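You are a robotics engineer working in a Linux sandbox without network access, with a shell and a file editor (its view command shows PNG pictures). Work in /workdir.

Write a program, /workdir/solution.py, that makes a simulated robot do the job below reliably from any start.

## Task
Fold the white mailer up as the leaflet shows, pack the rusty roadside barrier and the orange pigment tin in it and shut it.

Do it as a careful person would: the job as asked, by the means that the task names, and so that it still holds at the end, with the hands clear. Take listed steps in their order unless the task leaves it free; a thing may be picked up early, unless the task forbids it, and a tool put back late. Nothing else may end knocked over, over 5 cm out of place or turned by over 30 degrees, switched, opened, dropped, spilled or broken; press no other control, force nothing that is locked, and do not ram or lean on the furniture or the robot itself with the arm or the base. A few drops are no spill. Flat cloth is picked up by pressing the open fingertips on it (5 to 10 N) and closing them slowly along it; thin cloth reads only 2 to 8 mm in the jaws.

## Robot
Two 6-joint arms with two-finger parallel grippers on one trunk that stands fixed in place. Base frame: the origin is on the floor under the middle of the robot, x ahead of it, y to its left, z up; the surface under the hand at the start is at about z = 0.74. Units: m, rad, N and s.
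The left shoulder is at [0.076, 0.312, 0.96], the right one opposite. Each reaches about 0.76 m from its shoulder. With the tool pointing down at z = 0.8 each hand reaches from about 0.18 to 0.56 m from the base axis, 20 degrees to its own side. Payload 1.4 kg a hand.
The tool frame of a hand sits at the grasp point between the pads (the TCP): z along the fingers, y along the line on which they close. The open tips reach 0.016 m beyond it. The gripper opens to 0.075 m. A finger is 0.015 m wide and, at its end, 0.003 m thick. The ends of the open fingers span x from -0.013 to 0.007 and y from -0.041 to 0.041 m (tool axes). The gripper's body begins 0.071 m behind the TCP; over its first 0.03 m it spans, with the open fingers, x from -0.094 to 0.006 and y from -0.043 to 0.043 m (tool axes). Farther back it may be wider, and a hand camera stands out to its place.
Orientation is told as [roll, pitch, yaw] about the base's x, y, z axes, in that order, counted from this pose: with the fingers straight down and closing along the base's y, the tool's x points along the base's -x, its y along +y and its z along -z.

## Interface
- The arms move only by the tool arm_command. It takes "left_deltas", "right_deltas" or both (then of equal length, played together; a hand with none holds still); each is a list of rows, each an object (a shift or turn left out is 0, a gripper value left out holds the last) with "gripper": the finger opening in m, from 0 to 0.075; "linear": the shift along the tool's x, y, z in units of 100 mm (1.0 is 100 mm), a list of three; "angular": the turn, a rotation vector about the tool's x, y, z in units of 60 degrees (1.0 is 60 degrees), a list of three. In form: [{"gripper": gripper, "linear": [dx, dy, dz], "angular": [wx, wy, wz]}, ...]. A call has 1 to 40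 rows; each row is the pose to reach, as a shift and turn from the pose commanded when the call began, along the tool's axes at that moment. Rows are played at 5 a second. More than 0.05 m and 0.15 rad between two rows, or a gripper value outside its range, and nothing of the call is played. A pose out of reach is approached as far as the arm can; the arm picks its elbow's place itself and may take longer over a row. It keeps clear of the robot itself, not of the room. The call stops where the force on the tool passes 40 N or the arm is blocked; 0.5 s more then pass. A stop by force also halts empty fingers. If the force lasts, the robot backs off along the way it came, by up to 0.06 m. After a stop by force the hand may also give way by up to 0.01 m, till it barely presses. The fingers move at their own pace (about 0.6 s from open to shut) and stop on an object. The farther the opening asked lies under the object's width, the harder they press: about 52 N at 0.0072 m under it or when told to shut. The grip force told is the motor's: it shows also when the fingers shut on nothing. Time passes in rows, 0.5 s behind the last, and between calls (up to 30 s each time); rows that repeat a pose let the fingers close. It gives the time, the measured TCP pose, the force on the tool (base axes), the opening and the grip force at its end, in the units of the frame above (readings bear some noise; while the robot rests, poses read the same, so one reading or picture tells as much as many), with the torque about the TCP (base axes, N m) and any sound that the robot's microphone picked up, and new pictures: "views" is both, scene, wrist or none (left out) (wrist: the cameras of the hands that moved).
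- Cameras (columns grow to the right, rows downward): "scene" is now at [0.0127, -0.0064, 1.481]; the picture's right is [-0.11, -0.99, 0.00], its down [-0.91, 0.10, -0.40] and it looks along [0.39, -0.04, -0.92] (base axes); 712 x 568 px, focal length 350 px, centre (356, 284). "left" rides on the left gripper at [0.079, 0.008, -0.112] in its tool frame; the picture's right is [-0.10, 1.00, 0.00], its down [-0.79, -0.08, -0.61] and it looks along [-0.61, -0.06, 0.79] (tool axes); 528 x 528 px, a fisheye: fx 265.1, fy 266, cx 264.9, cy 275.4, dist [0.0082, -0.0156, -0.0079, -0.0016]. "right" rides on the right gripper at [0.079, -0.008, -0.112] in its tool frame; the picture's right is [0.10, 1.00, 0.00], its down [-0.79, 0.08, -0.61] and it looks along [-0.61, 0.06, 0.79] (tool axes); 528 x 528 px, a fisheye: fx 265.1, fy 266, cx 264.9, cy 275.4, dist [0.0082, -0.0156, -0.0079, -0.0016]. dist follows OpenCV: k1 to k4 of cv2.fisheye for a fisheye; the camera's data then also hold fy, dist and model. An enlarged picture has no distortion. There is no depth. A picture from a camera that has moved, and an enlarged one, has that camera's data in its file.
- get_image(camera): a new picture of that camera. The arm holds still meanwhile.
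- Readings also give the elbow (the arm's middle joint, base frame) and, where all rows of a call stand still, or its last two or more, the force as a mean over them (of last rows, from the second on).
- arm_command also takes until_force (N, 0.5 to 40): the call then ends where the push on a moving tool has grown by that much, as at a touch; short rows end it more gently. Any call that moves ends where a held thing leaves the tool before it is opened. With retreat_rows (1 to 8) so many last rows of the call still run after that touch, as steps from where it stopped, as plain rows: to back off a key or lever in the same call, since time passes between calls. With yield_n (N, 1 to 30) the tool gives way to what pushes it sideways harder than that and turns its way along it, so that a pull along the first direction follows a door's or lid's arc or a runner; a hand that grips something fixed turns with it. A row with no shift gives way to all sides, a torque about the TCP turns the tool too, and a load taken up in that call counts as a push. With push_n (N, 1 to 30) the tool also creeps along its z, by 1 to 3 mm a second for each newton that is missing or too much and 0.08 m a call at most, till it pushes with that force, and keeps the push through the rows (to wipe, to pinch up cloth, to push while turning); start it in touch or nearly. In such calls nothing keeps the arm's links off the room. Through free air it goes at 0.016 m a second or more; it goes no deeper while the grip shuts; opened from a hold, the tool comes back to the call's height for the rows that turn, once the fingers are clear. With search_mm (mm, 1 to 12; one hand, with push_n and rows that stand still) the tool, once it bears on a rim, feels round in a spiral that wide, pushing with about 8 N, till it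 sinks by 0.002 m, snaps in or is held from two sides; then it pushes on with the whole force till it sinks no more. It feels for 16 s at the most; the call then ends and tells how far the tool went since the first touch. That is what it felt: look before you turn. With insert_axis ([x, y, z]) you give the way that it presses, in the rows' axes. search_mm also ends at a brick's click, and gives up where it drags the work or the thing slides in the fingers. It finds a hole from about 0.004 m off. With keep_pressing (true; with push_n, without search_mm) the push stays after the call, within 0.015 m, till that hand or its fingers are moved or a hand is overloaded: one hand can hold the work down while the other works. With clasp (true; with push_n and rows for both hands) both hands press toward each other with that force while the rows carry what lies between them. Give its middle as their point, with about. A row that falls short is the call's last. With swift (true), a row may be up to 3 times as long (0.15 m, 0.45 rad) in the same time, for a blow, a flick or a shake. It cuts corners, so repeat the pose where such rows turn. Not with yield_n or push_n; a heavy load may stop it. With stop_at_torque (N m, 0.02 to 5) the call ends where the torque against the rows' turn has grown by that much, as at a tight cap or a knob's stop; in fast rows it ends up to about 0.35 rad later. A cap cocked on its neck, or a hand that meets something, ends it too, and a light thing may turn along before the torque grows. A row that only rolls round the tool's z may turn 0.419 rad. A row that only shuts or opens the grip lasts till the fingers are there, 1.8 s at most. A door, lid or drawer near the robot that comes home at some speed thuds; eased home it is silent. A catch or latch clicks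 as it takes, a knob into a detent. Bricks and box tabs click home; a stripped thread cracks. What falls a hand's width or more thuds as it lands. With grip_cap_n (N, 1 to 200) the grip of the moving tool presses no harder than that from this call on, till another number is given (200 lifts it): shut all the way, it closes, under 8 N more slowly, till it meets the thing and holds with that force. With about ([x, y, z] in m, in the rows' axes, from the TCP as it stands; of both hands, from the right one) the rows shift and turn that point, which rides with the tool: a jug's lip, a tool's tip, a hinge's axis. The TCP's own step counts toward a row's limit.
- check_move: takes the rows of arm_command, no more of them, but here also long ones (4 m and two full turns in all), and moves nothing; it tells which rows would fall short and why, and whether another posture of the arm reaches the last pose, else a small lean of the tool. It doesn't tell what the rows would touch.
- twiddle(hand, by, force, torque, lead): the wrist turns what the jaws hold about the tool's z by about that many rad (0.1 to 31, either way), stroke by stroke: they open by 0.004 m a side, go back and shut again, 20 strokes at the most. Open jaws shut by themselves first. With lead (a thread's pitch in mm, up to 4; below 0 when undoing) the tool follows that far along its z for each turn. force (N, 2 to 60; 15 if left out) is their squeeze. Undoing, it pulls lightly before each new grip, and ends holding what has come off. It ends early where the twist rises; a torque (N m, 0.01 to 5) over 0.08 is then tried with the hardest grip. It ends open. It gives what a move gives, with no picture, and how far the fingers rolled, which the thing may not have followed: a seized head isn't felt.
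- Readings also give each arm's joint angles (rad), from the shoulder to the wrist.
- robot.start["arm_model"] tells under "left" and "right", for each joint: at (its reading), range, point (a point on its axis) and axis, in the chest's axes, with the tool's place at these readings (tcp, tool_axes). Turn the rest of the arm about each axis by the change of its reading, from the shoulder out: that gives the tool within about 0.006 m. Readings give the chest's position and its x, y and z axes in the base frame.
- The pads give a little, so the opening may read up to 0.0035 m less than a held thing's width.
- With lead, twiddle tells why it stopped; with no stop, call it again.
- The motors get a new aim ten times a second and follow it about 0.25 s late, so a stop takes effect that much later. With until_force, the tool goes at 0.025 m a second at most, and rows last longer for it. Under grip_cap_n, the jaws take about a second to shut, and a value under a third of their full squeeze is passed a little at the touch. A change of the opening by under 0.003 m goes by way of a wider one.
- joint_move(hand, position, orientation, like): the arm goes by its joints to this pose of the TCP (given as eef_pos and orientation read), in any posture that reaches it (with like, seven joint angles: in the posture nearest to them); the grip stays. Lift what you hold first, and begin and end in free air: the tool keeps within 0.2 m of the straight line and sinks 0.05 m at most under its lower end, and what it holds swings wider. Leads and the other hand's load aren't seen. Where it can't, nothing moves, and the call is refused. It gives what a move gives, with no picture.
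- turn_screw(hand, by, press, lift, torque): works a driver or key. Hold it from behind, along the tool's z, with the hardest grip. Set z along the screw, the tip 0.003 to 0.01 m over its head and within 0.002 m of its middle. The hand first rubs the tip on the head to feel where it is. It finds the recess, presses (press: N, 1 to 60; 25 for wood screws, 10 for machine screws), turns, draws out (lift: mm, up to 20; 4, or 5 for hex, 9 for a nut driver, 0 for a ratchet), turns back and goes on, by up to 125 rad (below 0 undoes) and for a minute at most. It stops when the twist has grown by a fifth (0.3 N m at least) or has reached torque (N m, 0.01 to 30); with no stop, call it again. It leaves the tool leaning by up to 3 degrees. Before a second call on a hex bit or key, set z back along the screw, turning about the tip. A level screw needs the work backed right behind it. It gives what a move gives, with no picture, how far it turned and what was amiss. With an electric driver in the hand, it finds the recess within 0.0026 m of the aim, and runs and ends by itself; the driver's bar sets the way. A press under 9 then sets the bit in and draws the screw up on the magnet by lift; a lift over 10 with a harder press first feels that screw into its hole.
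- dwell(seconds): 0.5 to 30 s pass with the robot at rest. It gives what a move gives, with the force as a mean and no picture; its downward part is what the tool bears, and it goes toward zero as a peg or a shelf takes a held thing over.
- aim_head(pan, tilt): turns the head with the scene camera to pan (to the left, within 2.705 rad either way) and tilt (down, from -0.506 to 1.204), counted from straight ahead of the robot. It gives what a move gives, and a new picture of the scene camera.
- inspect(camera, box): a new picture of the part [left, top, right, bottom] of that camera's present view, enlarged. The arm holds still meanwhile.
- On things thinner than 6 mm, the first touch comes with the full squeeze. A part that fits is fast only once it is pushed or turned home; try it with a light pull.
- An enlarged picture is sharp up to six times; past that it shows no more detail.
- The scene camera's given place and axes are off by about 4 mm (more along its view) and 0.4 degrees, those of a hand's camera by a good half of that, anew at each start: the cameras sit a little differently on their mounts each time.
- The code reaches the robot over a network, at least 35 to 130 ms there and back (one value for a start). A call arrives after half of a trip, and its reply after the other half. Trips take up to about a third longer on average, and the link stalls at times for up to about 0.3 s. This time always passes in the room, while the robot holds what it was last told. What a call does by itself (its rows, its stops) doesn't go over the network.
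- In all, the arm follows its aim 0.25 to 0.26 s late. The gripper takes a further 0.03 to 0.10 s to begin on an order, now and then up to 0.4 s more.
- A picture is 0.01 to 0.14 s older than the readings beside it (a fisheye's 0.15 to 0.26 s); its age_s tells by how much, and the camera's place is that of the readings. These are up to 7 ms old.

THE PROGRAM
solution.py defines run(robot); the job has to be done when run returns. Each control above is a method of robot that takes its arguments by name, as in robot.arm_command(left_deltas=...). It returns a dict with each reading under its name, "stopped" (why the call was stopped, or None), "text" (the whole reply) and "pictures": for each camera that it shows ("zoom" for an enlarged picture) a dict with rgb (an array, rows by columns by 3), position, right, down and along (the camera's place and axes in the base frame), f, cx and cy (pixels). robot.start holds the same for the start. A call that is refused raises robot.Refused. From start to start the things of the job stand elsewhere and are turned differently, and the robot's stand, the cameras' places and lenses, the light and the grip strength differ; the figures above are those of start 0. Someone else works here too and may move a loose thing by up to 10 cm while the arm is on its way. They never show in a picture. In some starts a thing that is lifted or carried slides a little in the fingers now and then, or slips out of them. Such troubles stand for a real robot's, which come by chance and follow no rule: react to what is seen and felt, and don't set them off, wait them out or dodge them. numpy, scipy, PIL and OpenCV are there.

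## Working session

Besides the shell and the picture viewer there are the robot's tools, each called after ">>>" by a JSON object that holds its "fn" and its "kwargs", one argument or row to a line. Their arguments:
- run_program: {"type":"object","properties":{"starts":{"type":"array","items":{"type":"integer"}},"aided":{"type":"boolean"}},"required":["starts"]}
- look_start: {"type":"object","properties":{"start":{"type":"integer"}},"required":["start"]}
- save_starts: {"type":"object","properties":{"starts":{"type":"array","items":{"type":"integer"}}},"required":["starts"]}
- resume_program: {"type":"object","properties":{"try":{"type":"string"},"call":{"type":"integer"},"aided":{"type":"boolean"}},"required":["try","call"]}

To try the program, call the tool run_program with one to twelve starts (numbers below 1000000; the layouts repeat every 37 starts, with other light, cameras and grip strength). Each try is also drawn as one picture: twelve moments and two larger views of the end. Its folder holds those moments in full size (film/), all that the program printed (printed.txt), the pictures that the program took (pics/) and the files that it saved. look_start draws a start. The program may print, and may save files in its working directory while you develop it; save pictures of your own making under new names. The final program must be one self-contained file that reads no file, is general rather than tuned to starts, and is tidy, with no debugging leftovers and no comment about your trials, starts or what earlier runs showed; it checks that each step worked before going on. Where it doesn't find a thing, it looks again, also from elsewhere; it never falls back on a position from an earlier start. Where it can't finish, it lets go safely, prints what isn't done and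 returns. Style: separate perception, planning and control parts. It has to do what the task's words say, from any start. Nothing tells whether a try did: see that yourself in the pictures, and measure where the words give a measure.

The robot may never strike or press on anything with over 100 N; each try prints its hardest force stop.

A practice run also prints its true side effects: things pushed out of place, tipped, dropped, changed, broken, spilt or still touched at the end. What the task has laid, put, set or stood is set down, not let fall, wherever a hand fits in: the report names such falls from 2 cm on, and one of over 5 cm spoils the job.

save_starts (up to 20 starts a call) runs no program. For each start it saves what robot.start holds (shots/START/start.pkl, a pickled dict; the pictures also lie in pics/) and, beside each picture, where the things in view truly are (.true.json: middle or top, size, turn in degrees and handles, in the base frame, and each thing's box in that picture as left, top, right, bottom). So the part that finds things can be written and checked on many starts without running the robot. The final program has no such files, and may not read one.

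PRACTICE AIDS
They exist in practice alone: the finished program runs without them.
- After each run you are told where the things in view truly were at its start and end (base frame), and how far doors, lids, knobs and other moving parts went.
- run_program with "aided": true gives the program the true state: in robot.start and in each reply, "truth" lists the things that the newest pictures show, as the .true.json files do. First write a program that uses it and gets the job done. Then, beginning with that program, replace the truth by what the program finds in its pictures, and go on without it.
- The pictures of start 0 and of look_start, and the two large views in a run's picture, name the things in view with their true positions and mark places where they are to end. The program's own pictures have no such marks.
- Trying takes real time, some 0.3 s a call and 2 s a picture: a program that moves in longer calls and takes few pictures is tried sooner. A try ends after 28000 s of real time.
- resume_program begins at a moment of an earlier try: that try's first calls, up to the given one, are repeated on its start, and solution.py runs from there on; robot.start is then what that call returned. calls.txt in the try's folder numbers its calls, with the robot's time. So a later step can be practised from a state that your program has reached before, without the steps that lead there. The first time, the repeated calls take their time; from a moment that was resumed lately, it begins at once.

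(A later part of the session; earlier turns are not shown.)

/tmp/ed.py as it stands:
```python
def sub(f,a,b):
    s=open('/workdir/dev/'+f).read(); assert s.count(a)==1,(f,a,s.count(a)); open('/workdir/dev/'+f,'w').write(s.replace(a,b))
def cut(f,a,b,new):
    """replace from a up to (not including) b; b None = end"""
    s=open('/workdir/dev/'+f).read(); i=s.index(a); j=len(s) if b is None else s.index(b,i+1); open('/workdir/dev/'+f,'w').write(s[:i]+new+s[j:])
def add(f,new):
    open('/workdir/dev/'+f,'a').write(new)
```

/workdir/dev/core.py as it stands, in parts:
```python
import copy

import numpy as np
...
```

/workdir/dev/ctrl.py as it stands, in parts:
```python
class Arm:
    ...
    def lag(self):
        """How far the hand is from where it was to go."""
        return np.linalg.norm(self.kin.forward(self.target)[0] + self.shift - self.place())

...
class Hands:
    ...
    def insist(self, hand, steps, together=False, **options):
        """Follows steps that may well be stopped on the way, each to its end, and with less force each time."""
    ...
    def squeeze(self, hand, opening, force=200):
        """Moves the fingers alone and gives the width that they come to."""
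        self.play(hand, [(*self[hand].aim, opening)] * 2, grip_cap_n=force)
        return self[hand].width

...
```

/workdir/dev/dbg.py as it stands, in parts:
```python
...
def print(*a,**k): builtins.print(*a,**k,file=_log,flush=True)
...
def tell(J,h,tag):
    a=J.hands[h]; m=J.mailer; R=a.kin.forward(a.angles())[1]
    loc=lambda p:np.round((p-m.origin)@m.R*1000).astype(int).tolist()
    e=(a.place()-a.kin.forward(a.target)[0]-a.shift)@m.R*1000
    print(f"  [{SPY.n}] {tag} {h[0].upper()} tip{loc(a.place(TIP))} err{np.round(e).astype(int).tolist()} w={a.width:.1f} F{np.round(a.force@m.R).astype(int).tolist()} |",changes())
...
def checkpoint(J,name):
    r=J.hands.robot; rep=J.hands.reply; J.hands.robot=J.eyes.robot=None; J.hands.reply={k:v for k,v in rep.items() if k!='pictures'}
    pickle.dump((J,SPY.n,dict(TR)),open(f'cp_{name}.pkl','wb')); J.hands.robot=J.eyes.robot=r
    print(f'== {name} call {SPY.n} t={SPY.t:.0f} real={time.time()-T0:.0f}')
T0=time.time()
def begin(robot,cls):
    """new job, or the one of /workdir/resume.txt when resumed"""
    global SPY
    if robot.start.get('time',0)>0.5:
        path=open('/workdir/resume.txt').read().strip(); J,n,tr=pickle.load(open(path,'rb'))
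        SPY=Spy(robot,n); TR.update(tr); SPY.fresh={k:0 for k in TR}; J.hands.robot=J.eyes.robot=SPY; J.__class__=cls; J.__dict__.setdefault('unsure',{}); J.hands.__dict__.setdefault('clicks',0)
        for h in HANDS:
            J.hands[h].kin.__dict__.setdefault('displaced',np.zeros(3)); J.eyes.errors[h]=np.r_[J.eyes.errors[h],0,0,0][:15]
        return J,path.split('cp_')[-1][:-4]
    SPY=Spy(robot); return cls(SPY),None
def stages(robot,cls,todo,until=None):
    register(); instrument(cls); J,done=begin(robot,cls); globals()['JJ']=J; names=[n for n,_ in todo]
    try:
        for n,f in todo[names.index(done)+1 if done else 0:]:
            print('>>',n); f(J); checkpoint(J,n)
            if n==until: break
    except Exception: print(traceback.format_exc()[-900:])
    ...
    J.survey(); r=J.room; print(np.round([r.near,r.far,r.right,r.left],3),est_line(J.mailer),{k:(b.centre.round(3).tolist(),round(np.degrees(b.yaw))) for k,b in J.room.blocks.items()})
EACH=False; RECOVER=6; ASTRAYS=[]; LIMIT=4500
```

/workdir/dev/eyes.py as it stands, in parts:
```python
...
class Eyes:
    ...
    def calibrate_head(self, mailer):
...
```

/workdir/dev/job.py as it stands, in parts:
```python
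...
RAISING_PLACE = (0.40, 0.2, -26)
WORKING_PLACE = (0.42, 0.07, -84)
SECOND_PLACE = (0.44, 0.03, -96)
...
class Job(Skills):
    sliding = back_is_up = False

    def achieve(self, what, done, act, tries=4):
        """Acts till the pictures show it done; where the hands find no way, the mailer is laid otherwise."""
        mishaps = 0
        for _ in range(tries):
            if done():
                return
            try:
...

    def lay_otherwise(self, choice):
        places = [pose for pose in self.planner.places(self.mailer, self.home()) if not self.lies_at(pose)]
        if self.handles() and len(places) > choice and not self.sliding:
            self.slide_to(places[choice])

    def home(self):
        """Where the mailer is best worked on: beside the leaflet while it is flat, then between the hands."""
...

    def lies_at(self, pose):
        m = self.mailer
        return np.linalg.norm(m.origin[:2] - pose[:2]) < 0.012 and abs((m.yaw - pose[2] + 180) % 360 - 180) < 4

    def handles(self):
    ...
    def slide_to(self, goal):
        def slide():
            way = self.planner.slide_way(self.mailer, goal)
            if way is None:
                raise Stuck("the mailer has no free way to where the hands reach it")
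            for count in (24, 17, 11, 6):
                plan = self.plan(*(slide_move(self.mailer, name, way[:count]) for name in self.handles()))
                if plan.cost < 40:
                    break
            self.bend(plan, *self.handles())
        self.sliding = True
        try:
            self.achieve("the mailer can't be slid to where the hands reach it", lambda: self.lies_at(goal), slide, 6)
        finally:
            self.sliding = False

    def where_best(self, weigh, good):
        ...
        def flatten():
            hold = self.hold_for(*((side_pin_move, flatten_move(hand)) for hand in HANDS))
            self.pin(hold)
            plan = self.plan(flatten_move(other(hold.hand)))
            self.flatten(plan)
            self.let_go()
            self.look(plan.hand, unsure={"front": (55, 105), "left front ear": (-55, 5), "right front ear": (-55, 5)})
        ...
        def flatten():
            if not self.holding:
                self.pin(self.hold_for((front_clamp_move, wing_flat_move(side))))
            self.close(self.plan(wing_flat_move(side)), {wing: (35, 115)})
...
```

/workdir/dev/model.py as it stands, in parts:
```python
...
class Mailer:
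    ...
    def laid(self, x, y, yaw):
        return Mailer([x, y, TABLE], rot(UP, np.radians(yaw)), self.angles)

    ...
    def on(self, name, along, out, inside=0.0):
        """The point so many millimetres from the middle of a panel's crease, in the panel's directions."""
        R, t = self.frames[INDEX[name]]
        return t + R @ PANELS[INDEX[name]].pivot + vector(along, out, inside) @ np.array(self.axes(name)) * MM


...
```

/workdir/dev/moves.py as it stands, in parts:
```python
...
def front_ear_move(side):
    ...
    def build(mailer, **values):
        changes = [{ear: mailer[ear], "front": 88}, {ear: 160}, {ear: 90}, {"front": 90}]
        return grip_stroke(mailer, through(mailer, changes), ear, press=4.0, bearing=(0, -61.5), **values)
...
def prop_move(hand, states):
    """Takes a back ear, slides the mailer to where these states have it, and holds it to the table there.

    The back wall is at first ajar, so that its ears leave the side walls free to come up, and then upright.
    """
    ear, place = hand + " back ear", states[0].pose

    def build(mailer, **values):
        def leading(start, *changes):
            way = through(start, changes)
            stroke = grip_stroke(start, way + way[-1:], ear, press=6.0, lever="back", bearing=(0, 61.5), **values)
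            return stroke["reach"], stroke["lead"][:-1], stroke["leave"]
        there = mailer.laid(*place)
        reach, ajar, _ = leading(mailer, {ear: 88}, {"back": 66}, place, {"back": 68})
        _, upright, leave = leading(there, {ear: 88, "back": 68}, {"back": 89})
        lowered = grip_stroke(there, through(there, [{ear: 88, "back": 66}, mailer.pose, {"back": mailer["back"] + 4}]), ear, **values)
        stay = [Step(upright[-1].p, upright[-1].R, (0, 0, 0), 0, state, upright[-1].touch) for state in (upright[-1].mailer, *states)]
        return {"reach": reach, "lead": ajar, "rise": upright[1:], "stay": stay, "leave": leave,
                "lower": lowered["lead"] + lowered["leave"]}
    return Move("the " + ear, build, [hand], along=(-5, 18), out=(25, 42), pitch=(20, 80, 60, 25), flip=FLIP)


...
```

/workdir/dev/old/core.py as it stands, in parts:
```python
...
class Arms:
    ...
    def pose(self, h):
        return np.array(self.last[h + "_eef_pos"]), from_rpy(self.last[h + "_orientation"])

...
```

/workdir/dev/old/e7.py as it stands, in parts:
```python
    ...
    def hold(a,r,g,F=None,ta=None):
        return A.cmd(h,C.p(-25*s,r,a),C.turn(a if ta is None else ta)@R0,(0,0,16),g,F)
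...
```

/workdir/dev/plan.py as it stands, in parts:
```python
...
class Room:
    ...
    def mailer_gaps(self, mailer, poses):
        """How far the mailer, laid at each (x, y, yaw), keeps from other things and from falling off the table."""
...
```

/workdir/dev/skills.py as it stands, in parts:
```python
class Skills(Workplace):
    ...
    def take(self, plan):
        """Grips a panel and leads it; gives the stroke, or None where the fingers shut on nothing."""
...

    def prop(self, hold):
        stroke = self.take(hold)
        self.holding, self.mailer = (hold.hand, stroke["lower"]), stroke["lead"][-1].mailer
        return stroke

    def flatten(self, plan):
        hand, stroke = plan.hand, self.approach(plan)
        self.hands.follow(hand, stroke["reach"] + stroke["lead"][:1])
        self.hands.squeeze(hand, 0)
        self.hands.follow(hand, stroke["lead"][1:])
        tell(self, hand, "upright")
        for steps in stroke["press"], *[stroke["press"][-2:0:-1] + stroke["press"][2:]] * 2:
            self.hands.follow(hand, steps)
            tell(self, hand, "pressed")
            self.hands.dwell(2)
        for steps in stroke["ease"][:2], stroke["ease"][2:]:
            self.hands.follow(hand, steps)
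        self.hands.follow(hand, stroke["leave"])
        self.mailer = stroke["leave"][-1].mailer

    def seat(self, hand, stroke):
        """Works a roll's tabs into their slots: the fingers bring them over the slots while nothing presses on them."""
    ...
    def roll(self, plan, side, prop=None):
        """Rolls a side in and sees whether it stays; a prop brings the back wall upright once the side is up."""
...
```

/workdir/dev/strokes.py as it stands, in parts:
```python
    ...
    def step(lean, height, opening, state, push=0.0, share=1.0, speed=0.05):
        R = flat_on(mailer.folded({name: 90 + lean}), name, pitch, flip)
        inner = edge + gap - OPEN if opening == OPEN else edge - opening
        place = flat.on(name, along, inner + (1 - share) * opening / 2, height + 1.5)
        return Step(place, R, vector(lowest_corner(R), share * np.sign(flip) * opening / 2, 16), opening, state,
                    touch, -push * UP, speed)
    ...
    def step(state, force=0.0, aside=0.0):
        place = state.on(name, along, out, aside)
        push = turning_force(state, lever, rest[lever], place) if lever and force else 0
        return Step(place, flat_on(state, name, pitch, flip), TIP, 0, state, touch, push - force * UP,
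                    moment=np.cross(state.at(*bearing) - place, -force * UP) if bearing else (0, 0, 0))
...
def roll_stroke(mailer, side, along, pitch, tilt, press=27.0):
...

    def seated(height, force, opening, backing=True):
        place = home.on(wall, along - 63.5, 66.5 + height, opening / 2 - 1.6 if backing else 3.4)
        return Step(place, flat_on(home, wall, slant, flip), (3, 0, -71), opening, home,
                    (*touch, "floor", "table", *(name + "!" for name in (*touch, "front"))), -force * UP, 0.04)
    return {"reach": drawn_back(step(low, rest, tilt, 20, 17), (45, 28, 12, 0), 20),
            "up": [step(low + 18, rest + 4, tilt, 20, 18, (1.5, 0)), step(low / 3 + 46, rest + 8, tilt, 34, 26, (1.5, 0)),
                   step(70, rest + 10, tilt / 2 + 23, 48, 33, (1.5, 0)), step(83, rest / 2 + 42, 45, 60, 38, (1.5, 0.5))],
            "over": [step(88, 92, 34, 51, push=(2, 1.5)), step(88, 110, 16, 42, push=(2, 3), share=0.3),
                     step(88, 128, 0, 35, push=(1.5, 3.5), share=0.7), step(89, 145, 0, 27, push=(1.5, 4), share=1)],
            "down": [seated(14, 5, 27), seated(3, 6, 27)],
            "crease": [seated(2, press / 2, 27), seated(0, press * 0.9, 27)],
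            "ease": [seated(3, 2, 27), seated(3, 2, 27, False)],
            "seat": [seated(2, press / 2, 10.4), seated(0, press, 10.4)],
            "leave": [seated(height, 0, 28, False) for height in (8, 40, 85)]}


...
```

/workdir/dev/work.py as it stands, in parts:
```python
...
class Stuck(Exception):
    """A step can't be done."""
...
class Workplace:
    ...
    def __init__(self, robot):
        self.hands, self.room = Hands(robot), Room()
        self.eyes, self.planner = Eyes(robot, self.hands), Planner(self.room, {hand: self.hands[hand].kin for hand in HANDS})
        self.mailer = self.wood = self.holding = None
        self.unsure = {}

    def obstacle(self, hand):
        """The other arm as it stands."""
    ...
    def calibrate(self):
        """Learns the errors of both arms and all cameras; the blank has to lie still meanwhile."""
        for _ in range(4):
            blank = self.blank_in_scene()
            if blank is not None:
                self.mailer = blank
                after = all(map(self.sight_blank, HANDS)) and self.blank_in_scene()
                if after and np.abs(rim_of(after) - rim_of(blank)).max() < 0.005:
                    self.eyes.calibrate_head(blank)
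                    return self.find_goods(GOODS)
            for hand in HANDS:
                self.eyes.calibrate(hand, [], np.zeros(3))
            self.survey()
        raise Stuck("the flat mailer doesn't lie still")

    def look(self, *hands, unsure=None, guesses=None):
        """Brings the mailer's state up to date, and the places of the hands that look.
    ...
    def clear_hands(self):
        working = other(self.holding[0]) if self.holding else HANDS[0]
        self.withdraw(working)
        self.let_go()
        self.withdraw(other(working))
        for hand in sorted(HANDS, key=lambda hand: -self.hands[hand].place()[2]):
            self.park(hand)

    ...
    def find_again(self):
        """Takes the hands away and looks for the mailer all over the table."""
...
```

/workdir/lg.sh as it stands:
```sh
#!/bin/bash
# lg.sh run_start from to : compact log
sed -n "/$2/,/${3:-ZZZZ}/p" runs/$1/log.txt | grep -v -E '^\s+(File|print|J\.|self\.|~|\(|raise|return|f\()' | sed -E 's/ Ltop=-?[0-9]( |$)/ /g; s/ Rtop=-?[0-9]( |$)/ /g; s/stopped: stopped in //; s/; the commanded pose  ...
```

```bash
cd /workdir; sed -n '/^def roll_stroke/,/^def leading_corner/p' runs/063_start19/solution.py | sed -n 7,40p; sed -n '/    def seat(self/,/    def close(self/p' runs/063_start19/solution.py | head -42;  W=150 ./lg.sh 063_start19 '>> right' '>> pack' | grep -v -E '^plan|look' | head -48
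```

```text
    touch = wall, top, roll, side + " front ear", side + " back ear"
    flip = 1 if side == "right" else -1
    low, rest = mailer[wall], mailer[roll]

    def step(raised, rolled, lean, opening, out=39, push=(0, 0)):
        over = max(rolled - 140, 0) * 2.25
        state = mailer.folded({wall: raised, top: over, roll: rolled - over})
        return Step(state.on(roll, along, out, -1.5), flat_on(state, wall, pitch, flip, 90 - lean - raised),
                    vector(5, flip * opening / 2, 16), opening, state, touch,
                    push[0] * mailer.way(-flip, 0) - push[1] * UP, 0.05)
    home = mailer.folded({wall: 90, top: 90, roll: 90})

    def seated(height, force=0.0, opening=12):
        return Step(home.on(wall, seat - 63.5, 66.5 + height, 3.2), flat_on(home, wall, 46.5, flip), (3, 0, -71),
                    opening, home, (*touch, "floor", "table", *(name + "!" for name in (*touch, "front"))),
                    -force * UP, 0.03)
    return {"reach": drawn_back(step(low, rest, tilt, 20, 17), (45, 28, 12, 0), 20),
            "over": [step(low + 18, rest + 4, tilt, 20, 18, (1.5, 0)), step(low / 3 + 46, rest + 8, tilt, 34, 26, (1.5, 0)),
                     step(70, rest + 10, tilt / 2 + 23, 48, 33, (1.5, 0)), step(83, rest / 2 + 42, 45, 60, 38, (1.5, 0.5)),
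                     step(88, 92, 34, 51, push=(2, 1.5)), step(88, 110, 16, 42, push=(2, 3)),
                     step(88, 128, 0, 35, push=(1.5, 3.5))],
            "home": [step(89, total, 0, opening, push=(1.5, 4)) for total, opening in ((145, 27), (162, 19), (175, 13))],
            "seat": [seated(14, 3), seated(3, 4), seated(2, press / 2), seated(0, press)],
            "leave": [seated(height, opening=26) for height in (8, 40, 85)]}


def leading_corner(R, way):
    def seat(self, hand, stroke):
        """Works a roll's tabs into their slots; tells whether they clicked."""
        clicks = self.hands.clicks
        self.hands.insist(hand, stroke["home"] + stroke["seat"][:-1])
        tell(self, hand, "seated")
        for _ in range(5):
            if self.hands[hand].lag() > 0.025:
                break
            last = self.hands.clicks > clicks
            self.hands.insist(hand, stroke["seat"][-1:])
            self.hands.squeeze(hand, 5, 25)
            self.hands.squeeze(hand, 13, 25)
            tell(self, hand, "squeezed")
            if last:
                break
        return self.hands.clicks > clicks

    def roll(self, plan, side):
        """Rolls a side in and sees whether it stays."""
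        hand, stroke = plan.hand, self.approach(plan)
        wall, top, inner = (f"{side} {part}" for part in ("wall", "top", "inner"))
        self.hands.follow(hand, stroke["reach"])
        for part in ([[s] for s in stroke["over"]] if EACH else [stroke["over"]]):
            self.hands.follow(hand, part, grip_cap_n=25)
            tell(self, hand, "rolled")
        if self.hands[hand].lag() < 0.02 and self.seat(hand, stroke):
            self.hands.insist(hand, stroke["leave"], grip_cap_n=200)
            self.mailer = stroke["leave"][-1].mailer.folded({"back": 90, side + " front ear": 90, side + " back ear": 90})
            self.look(hand)
        else:
            self.mailer = stroke["leave"][-1].mailer
            self.withdraw(hand)
            self.mailer = self.mailer.folded({wall: 48, top: 20, inner: 72})
            self.look(hand, unsure={wall: (0, 92), inner: (35, 115), top: (0, 92)})

    def close(self, plan, unsure):
>> right
[336] pinned L tip[-30, 47, 2] err[-1, -5, -2] w=0.0 F[0, 1, 21] | front=85 Rfe=79 @411,74,-90
[341] gripped R tip[195, -9, 31] err[3, 0, 1] w=2.1 F[3, 0, -2] | Rinner=50 @411,74,-90
!! call 342  the arm can: row 24 (row 24: the arm would meet the other arm; short by 0.008 m and 0.035 rad)
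[342] led R tip[97, -7, 103] err[0, 0, 0] w=2.1 F[7, -1, 1] | front=81 Rfe=86 Rwall=75 Rinner=45 @411,75,-90
[353] gripped L tip[-96, 72, 49] err[0, 0, 2] w=2.1 F[-2, -4, 0] | Lbe=87 Rfe=79 Rwall=34 Rinner=43 @413,75,-90 z1 tilt1
[354] led L tip[-96, 29, 37] err[0, -3, 0] w=2.1 F[0, 1, 11] | back=90 @411,76,-91
[359] rolled R tip[86, -11, 44] err[0, -1, -9] w=35.3 F[2, -1, -1] | front=78 Rfe=81 Rwall=13 Rinner=66 @412,81,-91
[365] seated R tip[100, 24, 12] err[5, 8, 0] w=12.8 F[3, -1, 14] | Rfe=79 Rwall=10 @414,80,-90
[368] squeezed R tip[96, 22, 7] err[1, 6, -3] w=13.1 F[0, 1, 24] | Rfe=87 Rbe=83 Rwall=12 @414,80,-90
[371] squeezed R tip[97, 23, 7] err[2, 7, -2] w=12.6 F[-1, 1, 24] |  @414,80,-90
!! call 373 row 2 (right hand): the held thing left the tool
[374] squeezed R tip[92, 29, 15] err[-1, 0, 0] w=13.4 F[1, 0, 3] | Lbe=89 Rbe=87 @417,80,-91 z2 tilt1
[377] squeezed R tip[91, 20, 7] err[-3, 4, -2] w=12.6 F[-1, 5, 20] | Rfe=85 @414,79,-91
[380] squeezed R tip[93, 19, 8] err[-2, 3, -2] w=13.2 F[-1, 5, 22] | Rbe=85 @413,78,-91
!! STUCK no hand can get at the right inner
!! ASTRAY File "solution.py", line 1993, in set_out
[402] gripped L tip[-3, -67, 41] err[-2, -1, 5] w=2.5 F[-2, -2, 1] | front=81 back=43 Lbe=76 Rfe=78 Rbe=76 @409,75,-92
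[403] led L tip[5, -52, 42] err[-1, 0, 6] w=2.5 F[3, 3, 1] | back=41 @423,81,-80
[410] pinned L tip[-6, 48, 1] err[-3, -3, -3] w=0.0 F[1, 2, 19] |  @424,81,-80
[415] gripped R tip[173, -9, 46] err[1, -1, 0] w=2.3 F[1, -1, 0] | Rwall=14 @424,82,-80
[416] led R tip[140, -8, 83] err[-1, 0, 4] w=2.2 F[-6, 8, -2] | front=79 Rwall=49 Rinner=56 @423,82,-80
[426] gripped L tip[-96, 61, 47] err[0, 0, 5] w=2.0 F[-1, -2, 0] | Lbe=88 Rwall=40 Rinner=57 @426,82,-80 z2 tilt1
[427] led L tip[-96, 27, 30] err[0, -3, 3] w=2.1 F[1, 3, 9] | back=89 Rbe=83 @425,83,-80
[432] rolled R tip[84, 6, 52] err[-2, -2, -2] w=34.5 F[4, -3, 2] | Rfe=90 Rbe=90 Rwall=90 Rinner=123 @424,84,-80
!! call 433 row 2 (right hand): the held thing left the tool
[439] seated R tip[89, 29, 30] err[-6, 12, 17] w=12.5 F[2, -2, 14] | Lbe=86 Rtop=52 @435,92,-76 z1 tilt1
!! call 440 row 2 (right hand): the held thing left the tool
!! call 441 row 20 (right hand): the held thing left the tool
!! call 442 row 26 (right hand): the arm was blocked
[444] squeezed R tip[89, 30, 25] err[-1, 0, 0] w=13.5 F[2, -2, 1] | Rtop=60 Rinner=115 @436,93,-76 z2 tilt1
!! call 445 row 26 (right hand): the arm was blocked
!! call 446 row 26 (right hand): the arm was blocked
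!! call 447 row 26 (right hand): the arm was blocked
[449] squeezed R tip[87, 29, 24] err[-1, -1, 0] w=11.1 F[3, -1, 3] | Rtop=65 Rinner=114 @436,95,-77 z2 tilt1
!! call 450 row 26 (right hand): the arm was blocked
!! call 451 row 26 (right hand): the arm was blocked
!! call 452 row 26 (right hand): the arm was blocked
[454] squeezed R tip[86, 27, 23] err[-1, -1, 0] w=13.2 F[3, -2, 3] | Lbe=87 Rtop=74 Rinner=105 @435,96,-77 z2 tilt1
!! call 455 row 26 (right hand): the arm was blocked
!! call 456 row 25 (right hand): the arm was blocked
!! call 457 row 25 (right hand): the arm was blocked
[459] squeezed R tip[86, 26, 21] err[-1, -1, 0] w=13.2 F[1, 0, 3] | Rtop=87 Rinner=92 @434,96,-77
!! call 460 row 25 (right hand): the arm was blocked
!! call 461 row 25 (right hand): the arm was blocked
!! call 462 row 25 (right hand): the arm was blocked
[464] squeezed R tip[85, 25, 21] err[-1, -1, 0] w=13.2 F[3, -1, 2] |  @434,96,-77
== right call 470 t=1129 real=2500
```

View /workdir/runs/065_start4/pics/449_zoom.png

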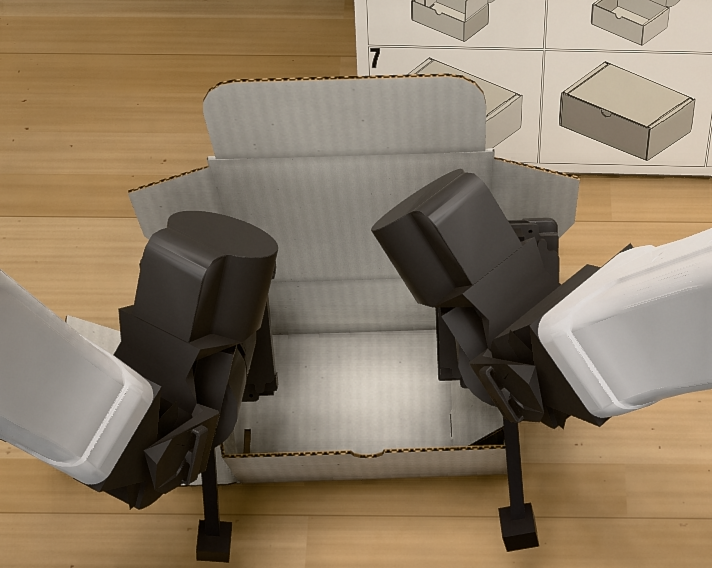

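```bash
cd /workdir
cat > /tmp/p.py <<'EOF'
from ed import *
sub('strokes.py','''    def seated(height, force, opening, backing=True):
        place = home.on(wall, along - 63.5, 66.5 + height, opening / 2 - 1.6 if backing else 3.4)
''','''    def seated(height, force, opening, backing=True):
        place = home.on(wall, along - 63.5, 66.5 + height, max(opening / 2 - 1.6, 3.4) if backing else 3.4)
''')
cut('strokes.py','            "crease": [seated(2, press / 2, 27)','            "seat": [seated','''            "close": [seated(3, 6, 19), seated(3, 6, 12)],
            "crease": [seated(2, press / 2, 15), seated(0, press, 15)],
            "ease": [seated(3, 2, 13)],
''')
cut('skills.py','    def seat(self','    def roll(self','''    def seat(self, hand, stroke):
        """Works a roll's tabs into their slots, and tells whether they clicked.

        Squeezing levers the roll's top over the ears, pressing creases it; either sticks while the other lasts.
        """
        hands, clicks = self.hands, self.hands.clicks
        for part in ("down", "close"):
            hands.insist(hand, stroke[part], grip_cap_n=25)
            tell(self, hand, part)
        for attempt in range(6):
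            width = hands.squeeze(hand, 5, 8 if attempt % 2 else 25)
            tell(self, hand, "narrow")
            if width < 5.5 or hands[hand].lag() > 0.025:
                break
            heard, steps = hands.clicks > clicks, stroke["seat" if attempt % 2 and width < 12 else "crease"]
            hands.squeeze(hand, steps[0].opening, 25)
            hands.insist(hand, steps)
            tell(self, hand, "pressed")
            for opening in (5, 13):
                hands.squeeze(hand, opening, 25)
                tell(self, hand, f"o{opening}")
            if heard or hands.clicks > clicks + 1:
                break
            hands.insist(hand, stroke["ease"])
        return hands.clicks > clicks

''')
cut('skills.py','    def prop(self','    def flatten(self','''    def prop(self, hold):
        """Takes this hold; gives what is left of its stroke as it fits the place that the mailer has come to."""
        before, stroke = self.mailer, self.take(hold)
        self.holding, self.mailer = (hold.hand, stroke["lower"]), stroke["lead"][-1].mailer
        self.look(hold.hand)
        place = self.mailer.pose
        stroke = hold(before.laid(*place) if self.room.mailer_gaps(before, place) > 0.006 else before, place=place)
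        self.holding = hold.hand, stroke["lower"]
        return stroke

''')
sub('moves.py','''    ear, place = hand + " back ear", states[0].pose

    def build(mailer, **values):''','''    ear = hand + " back ear"

    def build(mailer, place=states[0].pose, **values):''')
sub('moves.py','{ear: 160}, {ear: 90}, {"front": 90}]','{ear: 160}, {ear: 130}, {ear: 163}, {ear: 92}, {"front": 90}]')
sub('job.py','WORKING_PLACE = (0.42, 0.07, -84)','WORKING_PLACE = (0.42, 0.08, -79)')
EOF
PYTHONPATH=dev python3 /tmp/p.py; ./mkd.sh e28; echo /workdir/runs/065_start4/cp_front.pkl > resume.txt; sed -n '/def pose/,+3p' dev/model.py
```

```text
    def pose(self):
        return np.r_[self.origin[:2], self.yaw]

    @property
```

>>> {"fn": "resume_program", "kwargs": {
  "try": "065_start4",
  "call": 317,
  "aided": true
}}

```text
start 4: the program ran to its end; ended at 985 s after 101 calls; force stops 0; side effects: none; picture: runs/066_start4/film.png
truly, at the start (base frame, m): white mailer middle [0.443, 0.219, 0.741], turned -69.0 degrees; rusty roadside barrier middle [0.354, -0.042, 0.752], turned 0.0 degrees; white mailer inside top [0.446, 0.221, 0.743], turned -69.0 degrees; orange pigment tin middle [0.468, -0.136, 0.749], turned 5.0 degrees; green rag middle [0.377, -0.424, 0.761], its own corners [[0.382, -0.364, 0.742], [0.295, -0.399, 0.742], [0.452, -0.403, 0.764], [0.479, -0.412, 0.741]], 24% lying open; white mailer front wall middle [0.355, 0.185, 0.741], turned to 0.0 degrees (shut 90.0, open 0.0); white mailer left front ear middle [0.311, 0.299, 0.741], turned to -0.0 degrees (shut 90.0, open 0.0); white mailer right front ear middle [0.401, 0.071, 0.741], turned to -0.0 degrees (shut 90.0, open 0.0); white mailer left outer wall middle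 [0.395, 0.341, 0.741], turned to 0.0 degrees (shut 90.0, open 0.0); white mailer right outer wall middle [0.491, 0.097, 0.741], turned to 0.0 degrees (shut 90.0, open 0.0); white mailer left wall top middle [0.381, 0.375, 0.741], turned to 0.0 degrees (shut 90.0, open 0.0); white mailer right wall top middle [0.504, 0.064, 0.741], turned to 0.0 degrees (shut 90.0, open 0.0); white mailer left inner wall middle [0.369, 0.407, 0.741], turned to 0.0 degrees (shut 90.0, open 0.0); white mailer back wall middle [0.53, 0.254, 0.741], turned to -0.0 degrees (shut 90.0, open 0.0); white mailer right inner wall middle [0.517, 0.031, 0.741], turned to 0.0 degrees (shut 90.0, open 0.0); white mailer left back ear middle [0.484, 0.367, 0.741], turned to 0.0 degrees (shut 90.0, open 0.0)
truly, at the end (base frame, m): white mailer middle [0.444, 0.022, 0.741], turned -97.0 degrees; rusty roadside barrier middle [0.385, -0.309, 0.752], turned -2.0 degrees; white mailer inside top [0.448, 0.022, 0.743], turned -97.0 degrees; orange pigment tin middle [0.524, -0.285, 0.749], turned 48.0 degrees; white mailer left wall top middle [0.456, 0.117, 0.807], turned to 81.4 degrees (shut 90.0, open 0.0); white mailer right front ear middle [0.397, -0.068, 0.775], turned to 89.5 degrees (shut 90.0, open 0.0); white mailer left lid wing middle [0.531, 0.124, 0.867], turned to 0.6 degrees (shut 90.0, open 0.0); white mailer left inner wall middle [0.455, 0.113, 0.776], turned to 97.9 degrees (shut 90.0, open 0.0); white mailer left outer wall middle [0.456, 0.12, 0.774], turned to 89.6 degrees (shut 90.0, open 0.0); white mailer right wall top middle [0.433, -0.072, 0.807], turned to 86.8 degrees (shut 90.0, open 0.0); white mailer left front ear middle [0.42, 0.121, 0.775], turned to 89.5 degrees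 (shut 90.0, open 0.0); white mailer right inner wall middle [0.434, -0.068, 0.775], turned to 92.6 degrees (shut 90.0, open 0.0); white mailer right outer wall middle [0.433, -0.076, 0.774], turned to 89.5 degrees (shut 90.0, open 0.0); white mailer front wall middle [0.381, 0.03, 0.774], turned to 85.3 degrees (shut 90.0, open 0.0); white mailer lid middle [0.518, 0.013, 0.866], turned to -0.0 degrees (shut 90.0, open 0.0); white mailer right back ear middle [0.47, -0.077, 0.775], turned to 89.5 degrees (shut 90.0, open 0.0)
truly, parts that move: white mailer front wall turns from 90 (shut) to 0 (open) degrees: 0 at the start, 0 to 160.7 on the way, 85.3 at the end; white mailer left front ear turns from 90 (shut) to 0 (open) degrees: -0 at the start, -68.4 to 153.2 on the way, 89.5 at the end; white mailer right front ear turns from 90 (shut) to 0 (open) degrees: -0 at the start, -68.4 to 146.4 on the way, 89.5 at the end; white mailer left outer wall turns from 90 (shut) to 0 (open) degrees: 0 at the start, 0 to 90.5 on the way, 89.6 at the end; white mailer right outer wall turns from 90 (shut) to 0 (open) degrees: 0 at the start, -0.1 to 90.5 on the way, 89.5 at the end; white mailer left wall top turns from 90 (shut) to 0 (open) degrees: 0 at the start, 0 to 81.4 on the way, 81.4 at the end; white mailer right wall top turns from 90 (shut) to 0 (open) degrees: 0 at the start, -0.4 to 88.8 on the way, 86.8 at the end; white mailer left inner wall turns from 90 (shut) to 0 (open) degrees: 0 at the start, 0 to 134.7 on the way, 97.9 at the end
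```

```bash
cd /workdir; W=165 ./lg.sh 066_start4 '>> right' | grep -v '^plan' | sed -E 's/ (Lbe|Rbe|Lfe|Rfe)=[0-9]+//g' | tail -62
```

```text
>> right
[320] look 624/680 front=88 back=33 Linner=45 Rinner=32 @405,152,-82 | true: Linner=41 410,142,-84
[321] pinned L tip[-65, 39, 1] err[-5, -1, -1] w=0.0 F[-1, -4, 21] | front=88 back=34 Linner=41 Rinner=30 @410,142,-84
[324] look 553/649 front=87 back=32 Linner=46 Rinner=32 @404,154,-82 | true: Linner=41 410,142,-84
[326] gripped R tip[196, -23, 35] err[3, 3, 4] w=2.2 F[2, -1, -2] | Rinner=47 @411,142,-83
[327] led R tip[153, -23, 93] err[2, 3, 4] w=2.2 F[-3, 4, -1] | front=82 Rwall=42 Rinner=44 @411,143,-84
[330] look 547/605 front=81 back=33 Linner=46 Rwall=34 Rinner=35 @405,154,-82 | true: Linner=41 Rinner=32 411,143,-84
[335] look 658/729 front=81 back=33 Linner=45 Rwall=34 Rinner=34 @405,154,-82 | true: Linner=41 411,143,-84
[337] gripped L tip[-101, 78, 57] err[-6, 4, 7] w=2.2 F[-2, -3, 1] | lid=-2 Rwall=35 Rinner=32 @412,149,-83 z3 tilt3
[338] led L tip[-30, 51, 55] err[-7, 7, 7] w=2.2 F[2, 4, 8] | back=68 @426,87,-85
[340] look 486/554 front=81 back=67 Linner=46 Rwall=32 Rinner=34 @422,96,-83 | true: Linner=41 426,87,-85
[343] look 546/664 front=81 back=67 Linner=45 Rwall=33 Rinner=32 @423,100,-83 | true: Linner=41 426,87,-85
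[345] up R tip[99, 18, 83] err[-2, 0, 4] w=60.1 F[3, -1, 0] | Rwall=87 Rinner=44 @425,87,-86
[346] risen L tip[-94, 28, 45] err[-2, 1, 7] w=2.2 F[0, -4, 16] | @428,90,-88
[347] over R tip[86, 21, 51] err[-3, 3, 5] w=26.4 F[1, 1, 6] | back=88 Rwall=90 Rtop=11 Rinner=131 @428,91,-88
[350] down R tip[86, 26, 28] err[-1, 10, 15] w=27.1 F[1, -1, 9] | Rtop=32 Rinner=125 @428,91,-88
[352] close R tip[93, 27, 27] err[-1, 11, 14] w=13.2 F[0, -1, 5] | Rtop=49 @428,91,-88
[353] narrow R tip[95, 26, 26] err[1, 10, 13] w=9.2 F[0, 1, 5] | Rtop=54 @428,91,-88
[356] pressed R tip[94, 24, 22] err[1, 8, 12] w=15.4 F[1, -3, 24] | Rtop=64 Rinner=109 @428,91,-88
[357] o5 R tip[95, 24, 22] err[3, 8, 12] w=8.8 F[3, -4, 25] | Rtop=67 Rinner=113 @428,91,-88
[358] o13 R tip[94, 26, 23] err[2, 10, 13] w=13.0 F[2, -3, 24] | Rtop=70 Rinner=106 @428,91,-88
[360] narrow R tip[94, 25, 24] err[1, 9, 11] w=9.0 F[-3, 2, 2] | Rinner=111 @428,91,-88
[363] pressed R tip[96, 22, 20] err[1, 6, 10] w=10.1 F[1, 0, 23] | Rtop=80 Rinner=99 @429,91,-88
[364] o5 R tip[96, 24, 20] err[1, 8, 10] w=9.0 F[2, -2, 23] |  @429,91,-88
[365] o13 R tip[96, 23, 19] err[1, 7, 9] w=12.8 F[2, -1, 23] | Rtop=89 Rinner=91 @429,91,-88
[368] left R tip[94, 19, 96] err[0, 3, 2] w=27.7 F[-4, 4, -3] |  @429,91,-88
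[370] look 213/309 front=84 back=87 Linner=45 Rwall=90 Rtop=90 Rinner=90 @426,102,-86 | true: Linner=41 429,91,-88
[370] look 208/344 front=84 back=89 Linner=45 Rwall=68 Rinner=48 @426,102,-86 | true: Linner=41 Rwall=90 Rtop=89 Rinner=90 
[370] look 212/344 front=84 back=90 Linner=45 Rwall=68 Rtop=28 Rinner=95 @426,103,-86 | true: Linner=41 Rwall=90 Rtop=89 Ri
== right call 371 t=883 real=704
>> left
[375] look 272/379 front=87 back=86 Linner=48 Rwall=90 Rtop=90 Rinner=90 @414,102,-80 | true: 418,92,-82
[377] gripped L tip[-2, -60, 34] err[-2, 4, 2] w=2.2 F[0, 0, -1] | front=85 back=84 @424,93,-82 z2 tilt2
[378] led L tip[56, -43, 34] err[-2, 6, 3] w=2.2 F[4, 5, 0] | front=89 @448,22,-97 z6 tilt5
[381] look 293/375 front=88 back=87 Linner=48 Rwall=90 Rtop=90 Rinner=90 @445,33,-96 | true: 445,22,-98
[385] look 426/566 front=87 back=87 Linner=45 Rwall=90 Rtop=90 Rinner=90 @446,33,-95 | true: 445,22,-98
[386] pinned R tip[94, -10, 44] err[-1, 0, 2] w=8.8 F[-1, 1, 8] | lid=-0 @444,24,-97
[389] look 562/659 front=87 back=87 Linner=45 Rwall=90 Rtop=90 Rinner=90 @445,33,-95 | true: Linner=40 444,24,-97
[391] gripped L tip[-195, -17, 29] err[-4, 0, 5] w=2.2 F[-2, 2, 0] | Linner=48 @444,23,-97
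[392] led L tip[-154, -17, 87] err[-2, 0, 3] w=2.2 F[1, 6, 0] | front=85 Lwall=42 Linner=44 @443,22,-97
[395] look 554/650 front=85 back=86 Lwall=32 Linner=49 Rwall=90 Rtop=90 Rinner=90 @443,33,-94 | true: Linner=43 443,22,-97
[398] look 490/594 front=85 back=86 Lwall=33 Linner=48 Rwall=90 Rtop=90 Rinner=90 @443,32,-94 | true: Linner=43 443,22,-97
[400] up L tip[-100, 19, 78] err[-2, 2, 3] w=59.8 F[-2, 0, -1] | Lwall=81 Linner=62 @443,22,-97
[401] over L tip[-87, 19, 46] err[2, 2, 0] w=30.1 F[-1, 1, 6] | Lwall=89 Linner=135 @443,22,-97
[404] down L tip[-88, 21, 24] err[-1, 6, 11] w=27.5 F[-3, -7, 15] | Ltop=25 Linner=133 @443,22,-97
[406] close L tip[-95, 22, 24] err[-1, 6, 11] w=13.2 F[1, -2, 11] | Ltop=47 Linner=127 @443,22,-97
[407] narrow L tip[-96, 21, 23] err[-2, 6, 10] w=8.6 F[0, 1, 6] | Ltop=56 Linner=123 @443,22,-97
[410] pressed L tip[-93, 19, 16] err[-1, 3, 7] w=14.7 F[0, -4, 26] | Ltop=71 Linner=104 @443,22,-97
[411] o5 L tip[-94, 18, 17] err[-2, 3, 7] w=8.8 F[-2, -4, 25] | Linner=110 @443,22,-97
[412] o13 L tip[-94, 19, 16] err[-1, 4, 6] w=12.5 F[1, -3, 23] | Ltop=81 Linner=98 @443,22,-97
[415] left L tip[-97, 18, 97] err[-2, 3, 2] w=27.5 F[-1, 0, -4] |  @443,22,-97
[417] look 287/332 front=85 back=87 Lwall=90 Ltop=90 Linner=90 Rwall=90 Rtop=90 Rinner=90 @443,33,-95 | true: Ltop=81 Linner=98 443,22,-9
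[417] look 285/413 front=84 back=86 Lwall=66 Linner=34 Rwall=90 Rtop=90 Rinner=90 @444,32,-95 | true: Lwall=90 Ltop=81 Linn
[417] look 281/398 front=84 back=86 Lwall=60 Ltop=28 Linner=28 Rwall=90 Rtop=90 Rinner=90 @444,32,-95 | true: Lwall=90 Ltop
== left call 418 t=985 real=999
```

```bash
cd /workdir; W=185 ./lg.sh 063_start19 '>> pack' | sed -E 's/ (Lbe|Rbe|Lfe|Rfe|Lwall|Rwall|Ltop|Rtop|Linner|Rinner)=[0-9]+//g' | head -70
```

```text
>> pack
plan(1) the front L 0.0 along=1 out=24 pitch=0 flip=1
[564] look 173/212 front=85 back=87 @465,40,-97 | true: 473,40,-97
!! ASTRAY File "solution.py", line 2004, in approach
[568] look 228/289 front=85 back=87 @465,40,-97 | true:  473,40,-97
plan(1) the front L 0.0 along=-1 out=31 pitch=0 flip=1
[575] look 243/308 front=85 back=87 @465,40,-97 | true: 473,40,-97
[577] gripped L tip[-4, -66, 32] err[-3, -2, 0] w=2.0 F[1, 1, 1] | @471,41,-97 z1 tilt1
[578] led L tip[12, -148, 33] err[-2, -2, 0] w=2.0 F[3, 3, -1] |  @387,31,-102 z3 tilt2
[581] look 249/293 front=86 back=86 @378,31,-102 | true: 386,31,-102
plan(1) the barrier R 0.7 turn=121 end=180 lean=-4 x=-1 y=22 tip_back=9
[589] picked R tip[277, -19, -2] err[1, -1, -2] w=35.0 F[0, 1, 3] |  @386,31,-102
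[593] look 192/226 front=86 back=87 @377,32,-102 | true: 386,31,-102
[598] set R tip[0, 22, 4] err[2, 0, -2] w=35.0 F[2, -1, 1] |  @386,31,-102
left at [0.395 0.029 0.758] [0.398 0.03  0.755] 77.0
plan(1) the tin R 1.1 turn=105 end=-13 lean=-12 x=21 y=-26
[609] picked R tip[236, 204, 5] err[0, 0, 0] w=39.4 F[-1, 0, 0] |  @385,32,-102
[613] look 353/386 front=86 back=86 @376,32,-102 | true: 385,32,-102
[618] set R tip[21, -22, 12] err[0, -1, 4] w=39.4 F[1, -1, 5] |  @385,32,-102
left at [0.346 0.017 0.754] [0.348 0.015 0.752] 0.0
{} [([0.409, 0.028, 0.755], 77.0, 0), ([0.36, 0.015, 0.752], 134.0, 0)]
== pack call 621 t=1423 real=3088
>> wings
plan(5) the front L 0.0 along=-1 out=27 pitch=-0 flip=1
[625] look 234/283 front=86 back=87 @376,31,-102 | true: 385,32,-102
[627] gripped L tip[-2, -65, 29] err[-2, -2, 1] w=2.0 F[0, -2, 2] |  @383,32,-102 z1 tilt1
[628] led L tip[10, -63, 30] err[-1, 1, 1] w=2.0 F[3, 4, 0] | front=89 @385,35,-90 z3 tilt3
[631] look 165/229 front=87 back=87 @377,35,-90 | true: 384,35,-90
plan(1) the left wing L 0.0 along=-12 out=26 pitch=43 flip=-1
[634] look 391/452 front=87 back=87 lid=-4 @377,33,-90 | true: 384,35,-90
[636] gripped L tip[-115, 72, 136] err[-1, -2, 0] w=2.0 F[-1, 1, 0] | lid=-2 @382,35,-89
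[637] led L tip[-104, 54, 139] err[-1, 1, 0] w=2.0 F[0, -3, 0] | Lwing=53 @384,33,-89
[640] look 409/491 front=87 back=86 lid=-4 Lwing=45 @376,32,-89 | true: 384,33,-89
plan(1) the right wing R 0.0 along=-23 out=30 pitch=28 flip=0
[644] look 393/474 front=87 back=86 lid=-4 Lwing=47 @375,34,-89 | true: 384,33,-89
[646] gripped R tip[116, 77, 146] err[-1, 1, -1] w=2.0 F[1, 2, 0] | Lwing=46 @383,33,-90
[647] led R tip[105, 51, 149] err[0, -1, -1] w=2.0 F[1, -1, 2] | Rwing=51 @386,39,-92
[650] look 413/503 front=87 back=86 lid=-4 Lwing=47 Rwing=46 @377,40,-92 | true: 386,
plan(2) the front R 0.0 along=16 out=29 lean=35 flip=-1
[653] look 296/392 front=87 back=87 lid=-4 Lwing=47 Rwing=44 @376,42,-93 | true: Rwin
[654] pinned R tip[12, -62, 32] err[-4, 1, 1] w=2.1 F[-2, -1, 8] | Rwing=47 @387,38,-94
plan(1) the left wing L 0.1 along=0 pitch=33 flip=1
[657] look 271/381 front=87 back=87 lid=-4 Lwing=47 Rwing=46 @379,38,-94 | true: 387,
[659] close L tip[-66, 73, 120] err[-11, 3, 1] w=5.2 F[-3, -7, 2] | Lwing=172 @387,36,-95
[663] look 252/380 front=87 back=87 lid=-4 Lwing=90 Rwing=45 @380,37,-95 | true: 387,
plan(2) the front L 0.0 along=15 out=31 lean=35 flip=0
[668] look 362/457 front=87 back=86 lid=-4 Lwing=89 Rwing=47 @379,35,-95 | true: 387,
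[669] pinned L tip[-15, -63, 33] err[1, 0, 0] w=2.1 F[0, 4, 6] | Lwing=90 @388,36,-94 z1 tilt1
plan(1) the right wing R 5.7 along=-9 pitch=20 flip=0
[672] look 220/324 front=87 back=87 lid=-4 Lwing=89 Rwing=46 @378,37,-94 | true: 388,
[674] close R tip[63, 76, 126] err[9, 5, -2] w=5.0 F[9, -3, 3] | Rwing=172 @389,40,-93
[678] look 202/315 front=87 back=87 lid=-5 Lwing=89 Rwing=90 @379,40,-93 | true: 389,
== wings call 679 t=1573 real=3431
>> shut
plan(2) the flap R 4.1 along=-31 out=31 pitch=-46 flip=1
[684] look 329/380 front=87 back=87 lid=-4 Lwing=90 Rwing=90 @381,38,-93 | true: 388,
[686] gripped R tip[-30, 83, 213] err[1, -1, -3] w=2.0 F[2, -3, 0] | Rwing=91 @387,39,-94
[687] led R tip[-29, 51, 202] err[2, 0, -2] w=2.0 F[-2, 2, 1] | flap=60 @387,40,-93
[690] look 255/346 front=87 back=87 flap=52 Lwing=90 Rwing=90 @378,39,-93 | true: 387
plan(2) the back wall R 0.9 along=-2 lean=57 away=11 flip=1
[694] look 254/345 front=87 back=87 lid=-4 flap=52 Lwing=90 Rwing=90 @378,40,-93 | true: lid=-0
[695] pinned R tip[-5, 112, 34] err[3, 3, -2] w=75.0 F[2, -6, 1] | lid=0 flap=50 @385,41,-94
plan(1) the flap L 0.3 along=-0 tilt=22 lean=12 flip=1
[698] look 334/402 front=87 back=87 lid=-4 flap=52 Lwing=90 Rwing=90 @376,40,-94 | true: lid=0 
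[700] steer L tip[4, 72, 227] err[-1, 2, 3] w=59.7 F[1, 2, 2] | lid=3 @385,41,-94
[701] steer L tip[5, 52, 202] err[0, 1, 1] w=59.6 F[0, 2, 4] | lid=11 flap=73 @385,41,-94
[702] steer L tip[4, 50, 184] err[-2, 1, 3] w=59.7 F[-2, -4, 2] | flap=94 @385,41,-94
[703] steer L tip[5, 34, 175] err[0, -1, 2] w=43.7 F[1, 2, 5] | lid=16 flap=102 @385,41,-94
[704] steer L tip[5, 17, 159] err[-1, -3, 0] w=43.8 F[1, 3, 6] | lid=27 flap=109 @385,41,-94
[705] steer L tip[6, 15, 150] err[0, 9, 4] w=43.9 F[0, 3, 5] | flap=117 @385,41,-94
```

```bash
cd /workdir; cat > /tmp/p.py <<'EOF'
from ed import *
sub('skills.py','            if heard or hands.clicks > clicks + 1:\n','            if heard:\n')
sub('job.py','''    def lies_at(self, pose):
        m = self.mailer
        return np.linalg.norm(m.origin[:2] - pose[:2]) < 0.012 and abs((m.yaw - pose[2] + 180) % 360 - 180) < 4
''','''    def lies_at(self, pose, leeway=1.0):
        m = self.mailer
        return max(np.linalg.norm(m.origin[:2] - pose[:2]) / 0.012, abs((m.yaw - pose[2] + 180) % 360 - 180) / 4) < leeway
''')
sub('job.py','''        self.sliding = True
        try:
            self.achieve("the mailer can't be slid to where the hands reach it", lambda: self.lies_at(goal), slide, 6)
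        finally:
            self.sliding = False
''','''        self.sliding, leeway = True, iter((1.0, 1.2, 1.7, 2.2, 2.7, 3.2, 0))
        with contextlib.suppress(Stuck):
            self.achieve("the mailer can't be slid", lambda: self.lies_at(goal, next(leeway)), slide, 6)
        self.sliding = False
''')
sub('job.py','''    def lay_otherwise(self''','''    def persist(self, step):
        """Begins a step anew where even the way back to a known state went astray."""
        for _ in range(3):
            try:
                return step()
            except Astray:
                self.sliding = False
                with contextlib.suppress(Astray):
                    self.find_again() if self.calibrated else self.clear_hands()
        raise Stuck("things keep getting in the way")

    def lay_otherwise(self''')
sub('job.py','    sliding = back_is_up = False','    calibrated = sliding = back_is_up = False')
sub('work.py','''                    self.eyes.calibrate_head(blank)
''','''                    self.eyes.calibrate_head(blank)
                    self.calibrated = True
''')
sub('job.py','    calibrated = sliding = back_is_up = False','    sliding = back_is_up = False')
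sub('work.py','        self.unsure = {}\n\n    def obstacle','        self.unsure, self.calibrated = {}, False\n\n    def obstacle')
sub('dbg.py',"print('>>',n); f(J); checkpoint(J,n)","print('>>',n); J.persist(lambda:f(J)); checkpoint(J,n)")
sub('dbg.py',"real={time.time()-T0:.0f}')","real={time.time()-T0:.0f} cpu={time.process_time():.0f}')")
sub('dbg.py',"J.__dict__.setdefault('unsure',{});","J.__dict__.setdefault('unsure',{}); J.__dict__.setdefault('calibrated',True);")
sub('dbg.py',"LIMIT=4500","LIMIT=4100")
sub('core.py','import copy\n','import contextlib\nimport copy\n')
EOF
PYTHONPATH=dev python3 /tmp/p.py; ./mkd.sh e27; head -12 dev/core.py; cat dry.sh; sed -n 1,60p dev/fake.py | cut -c1-200
```

```text
import contextlib
import copy

import numpy as np
import cv2
from scipy.optimize import least_squares
from scipy.spatial.transform import Rotation

DOWN = np.diag([-1.0, 1.0, -1.0])
UP = np.array([0.0, 0.0, 1.0])
HANDS = ("left", "right")
MM = 0.001
#!/bin/bash
# dry.sh starts... : two at a time
export OMP_NUM_THREADS=1; cd /workdir
printf '%s\n' "$@" | xargs -P2 -I{} sh -c 'timeout 400 python3 dev/dry.py {} > /tmp/d{}.txt 2>&1'
for s in "$@"; do cut -c1-500 /tmp/d$s.txt | head -16; done
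"""dry run: fake.py checkpoint  (perfect arms, looks change nothing)"""
import sys,os,time; os.chdir('/tmp'); cp=sys.argv[1]
src=open('/workdir/solution.py').read().replace("open('/workdir/resume.txt').read().strip()",repr(cp)).replace("_log=open('log.txt','w')","_log=sys.stdout").replace("import builtins, pickle","import s
exec(src); exec(open('/workdir/dev/why.py').read())
def play(s,hh,rows,**o):
    SPY.n+=1
    for h,poses in [(hh,rows)]:
        a=s[h]; *a.aim,a.opening=poses[-1]; a.adrift=False; a.width={40:68,28:36,33:41}.get(round(a.opening),max(a.opening,3))
        a.measured=a.target-a.kin.offsets-a.kin.sag(a.target)+a.kin.FLEX*a.torque; a.pose=a.kin.forward(a.measured)[:2]; SPY.t+=0.2*len(poses)+0.6
    s.clicks+=1; return True
Hands.play=play
def instrument(cls):
    cls.look=lambda s,*a,**k:None; cls.find_goods=lambda s,n:None; cls.spot=lambda s,n,v,near,w:near; Eyes.wrist=lambda s,h:None; cls.find_again=lambda s:setattr(s,"mailer",s.mailer.folded(s.mailer.lo
    ch=Planner.choose
    def choose2(s,hand,build,ranges,*a,**k):
        t=time.time(); c,v=ch(s,hand,build,ranges,*a,**k)
        if not getattr(s,'quiet',0):
            print(f"  plan {hand[0].upper()} {c:.1f}",' '.join(f'{k}={x:.0f}' for k,x in v.items()),f'{time.time()-t:.1f}s')
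            if c>float(os.environ.get('WHY',1e9)): print(why(s,hand,build(**v),*a[:1]))
        return c,v
    Planner.choose=choose2
tell=lambda *a:None; snap=tell
class R: start={'time':1}; Refused=Exception; dwell=lambda **k:{}
run(R)
```

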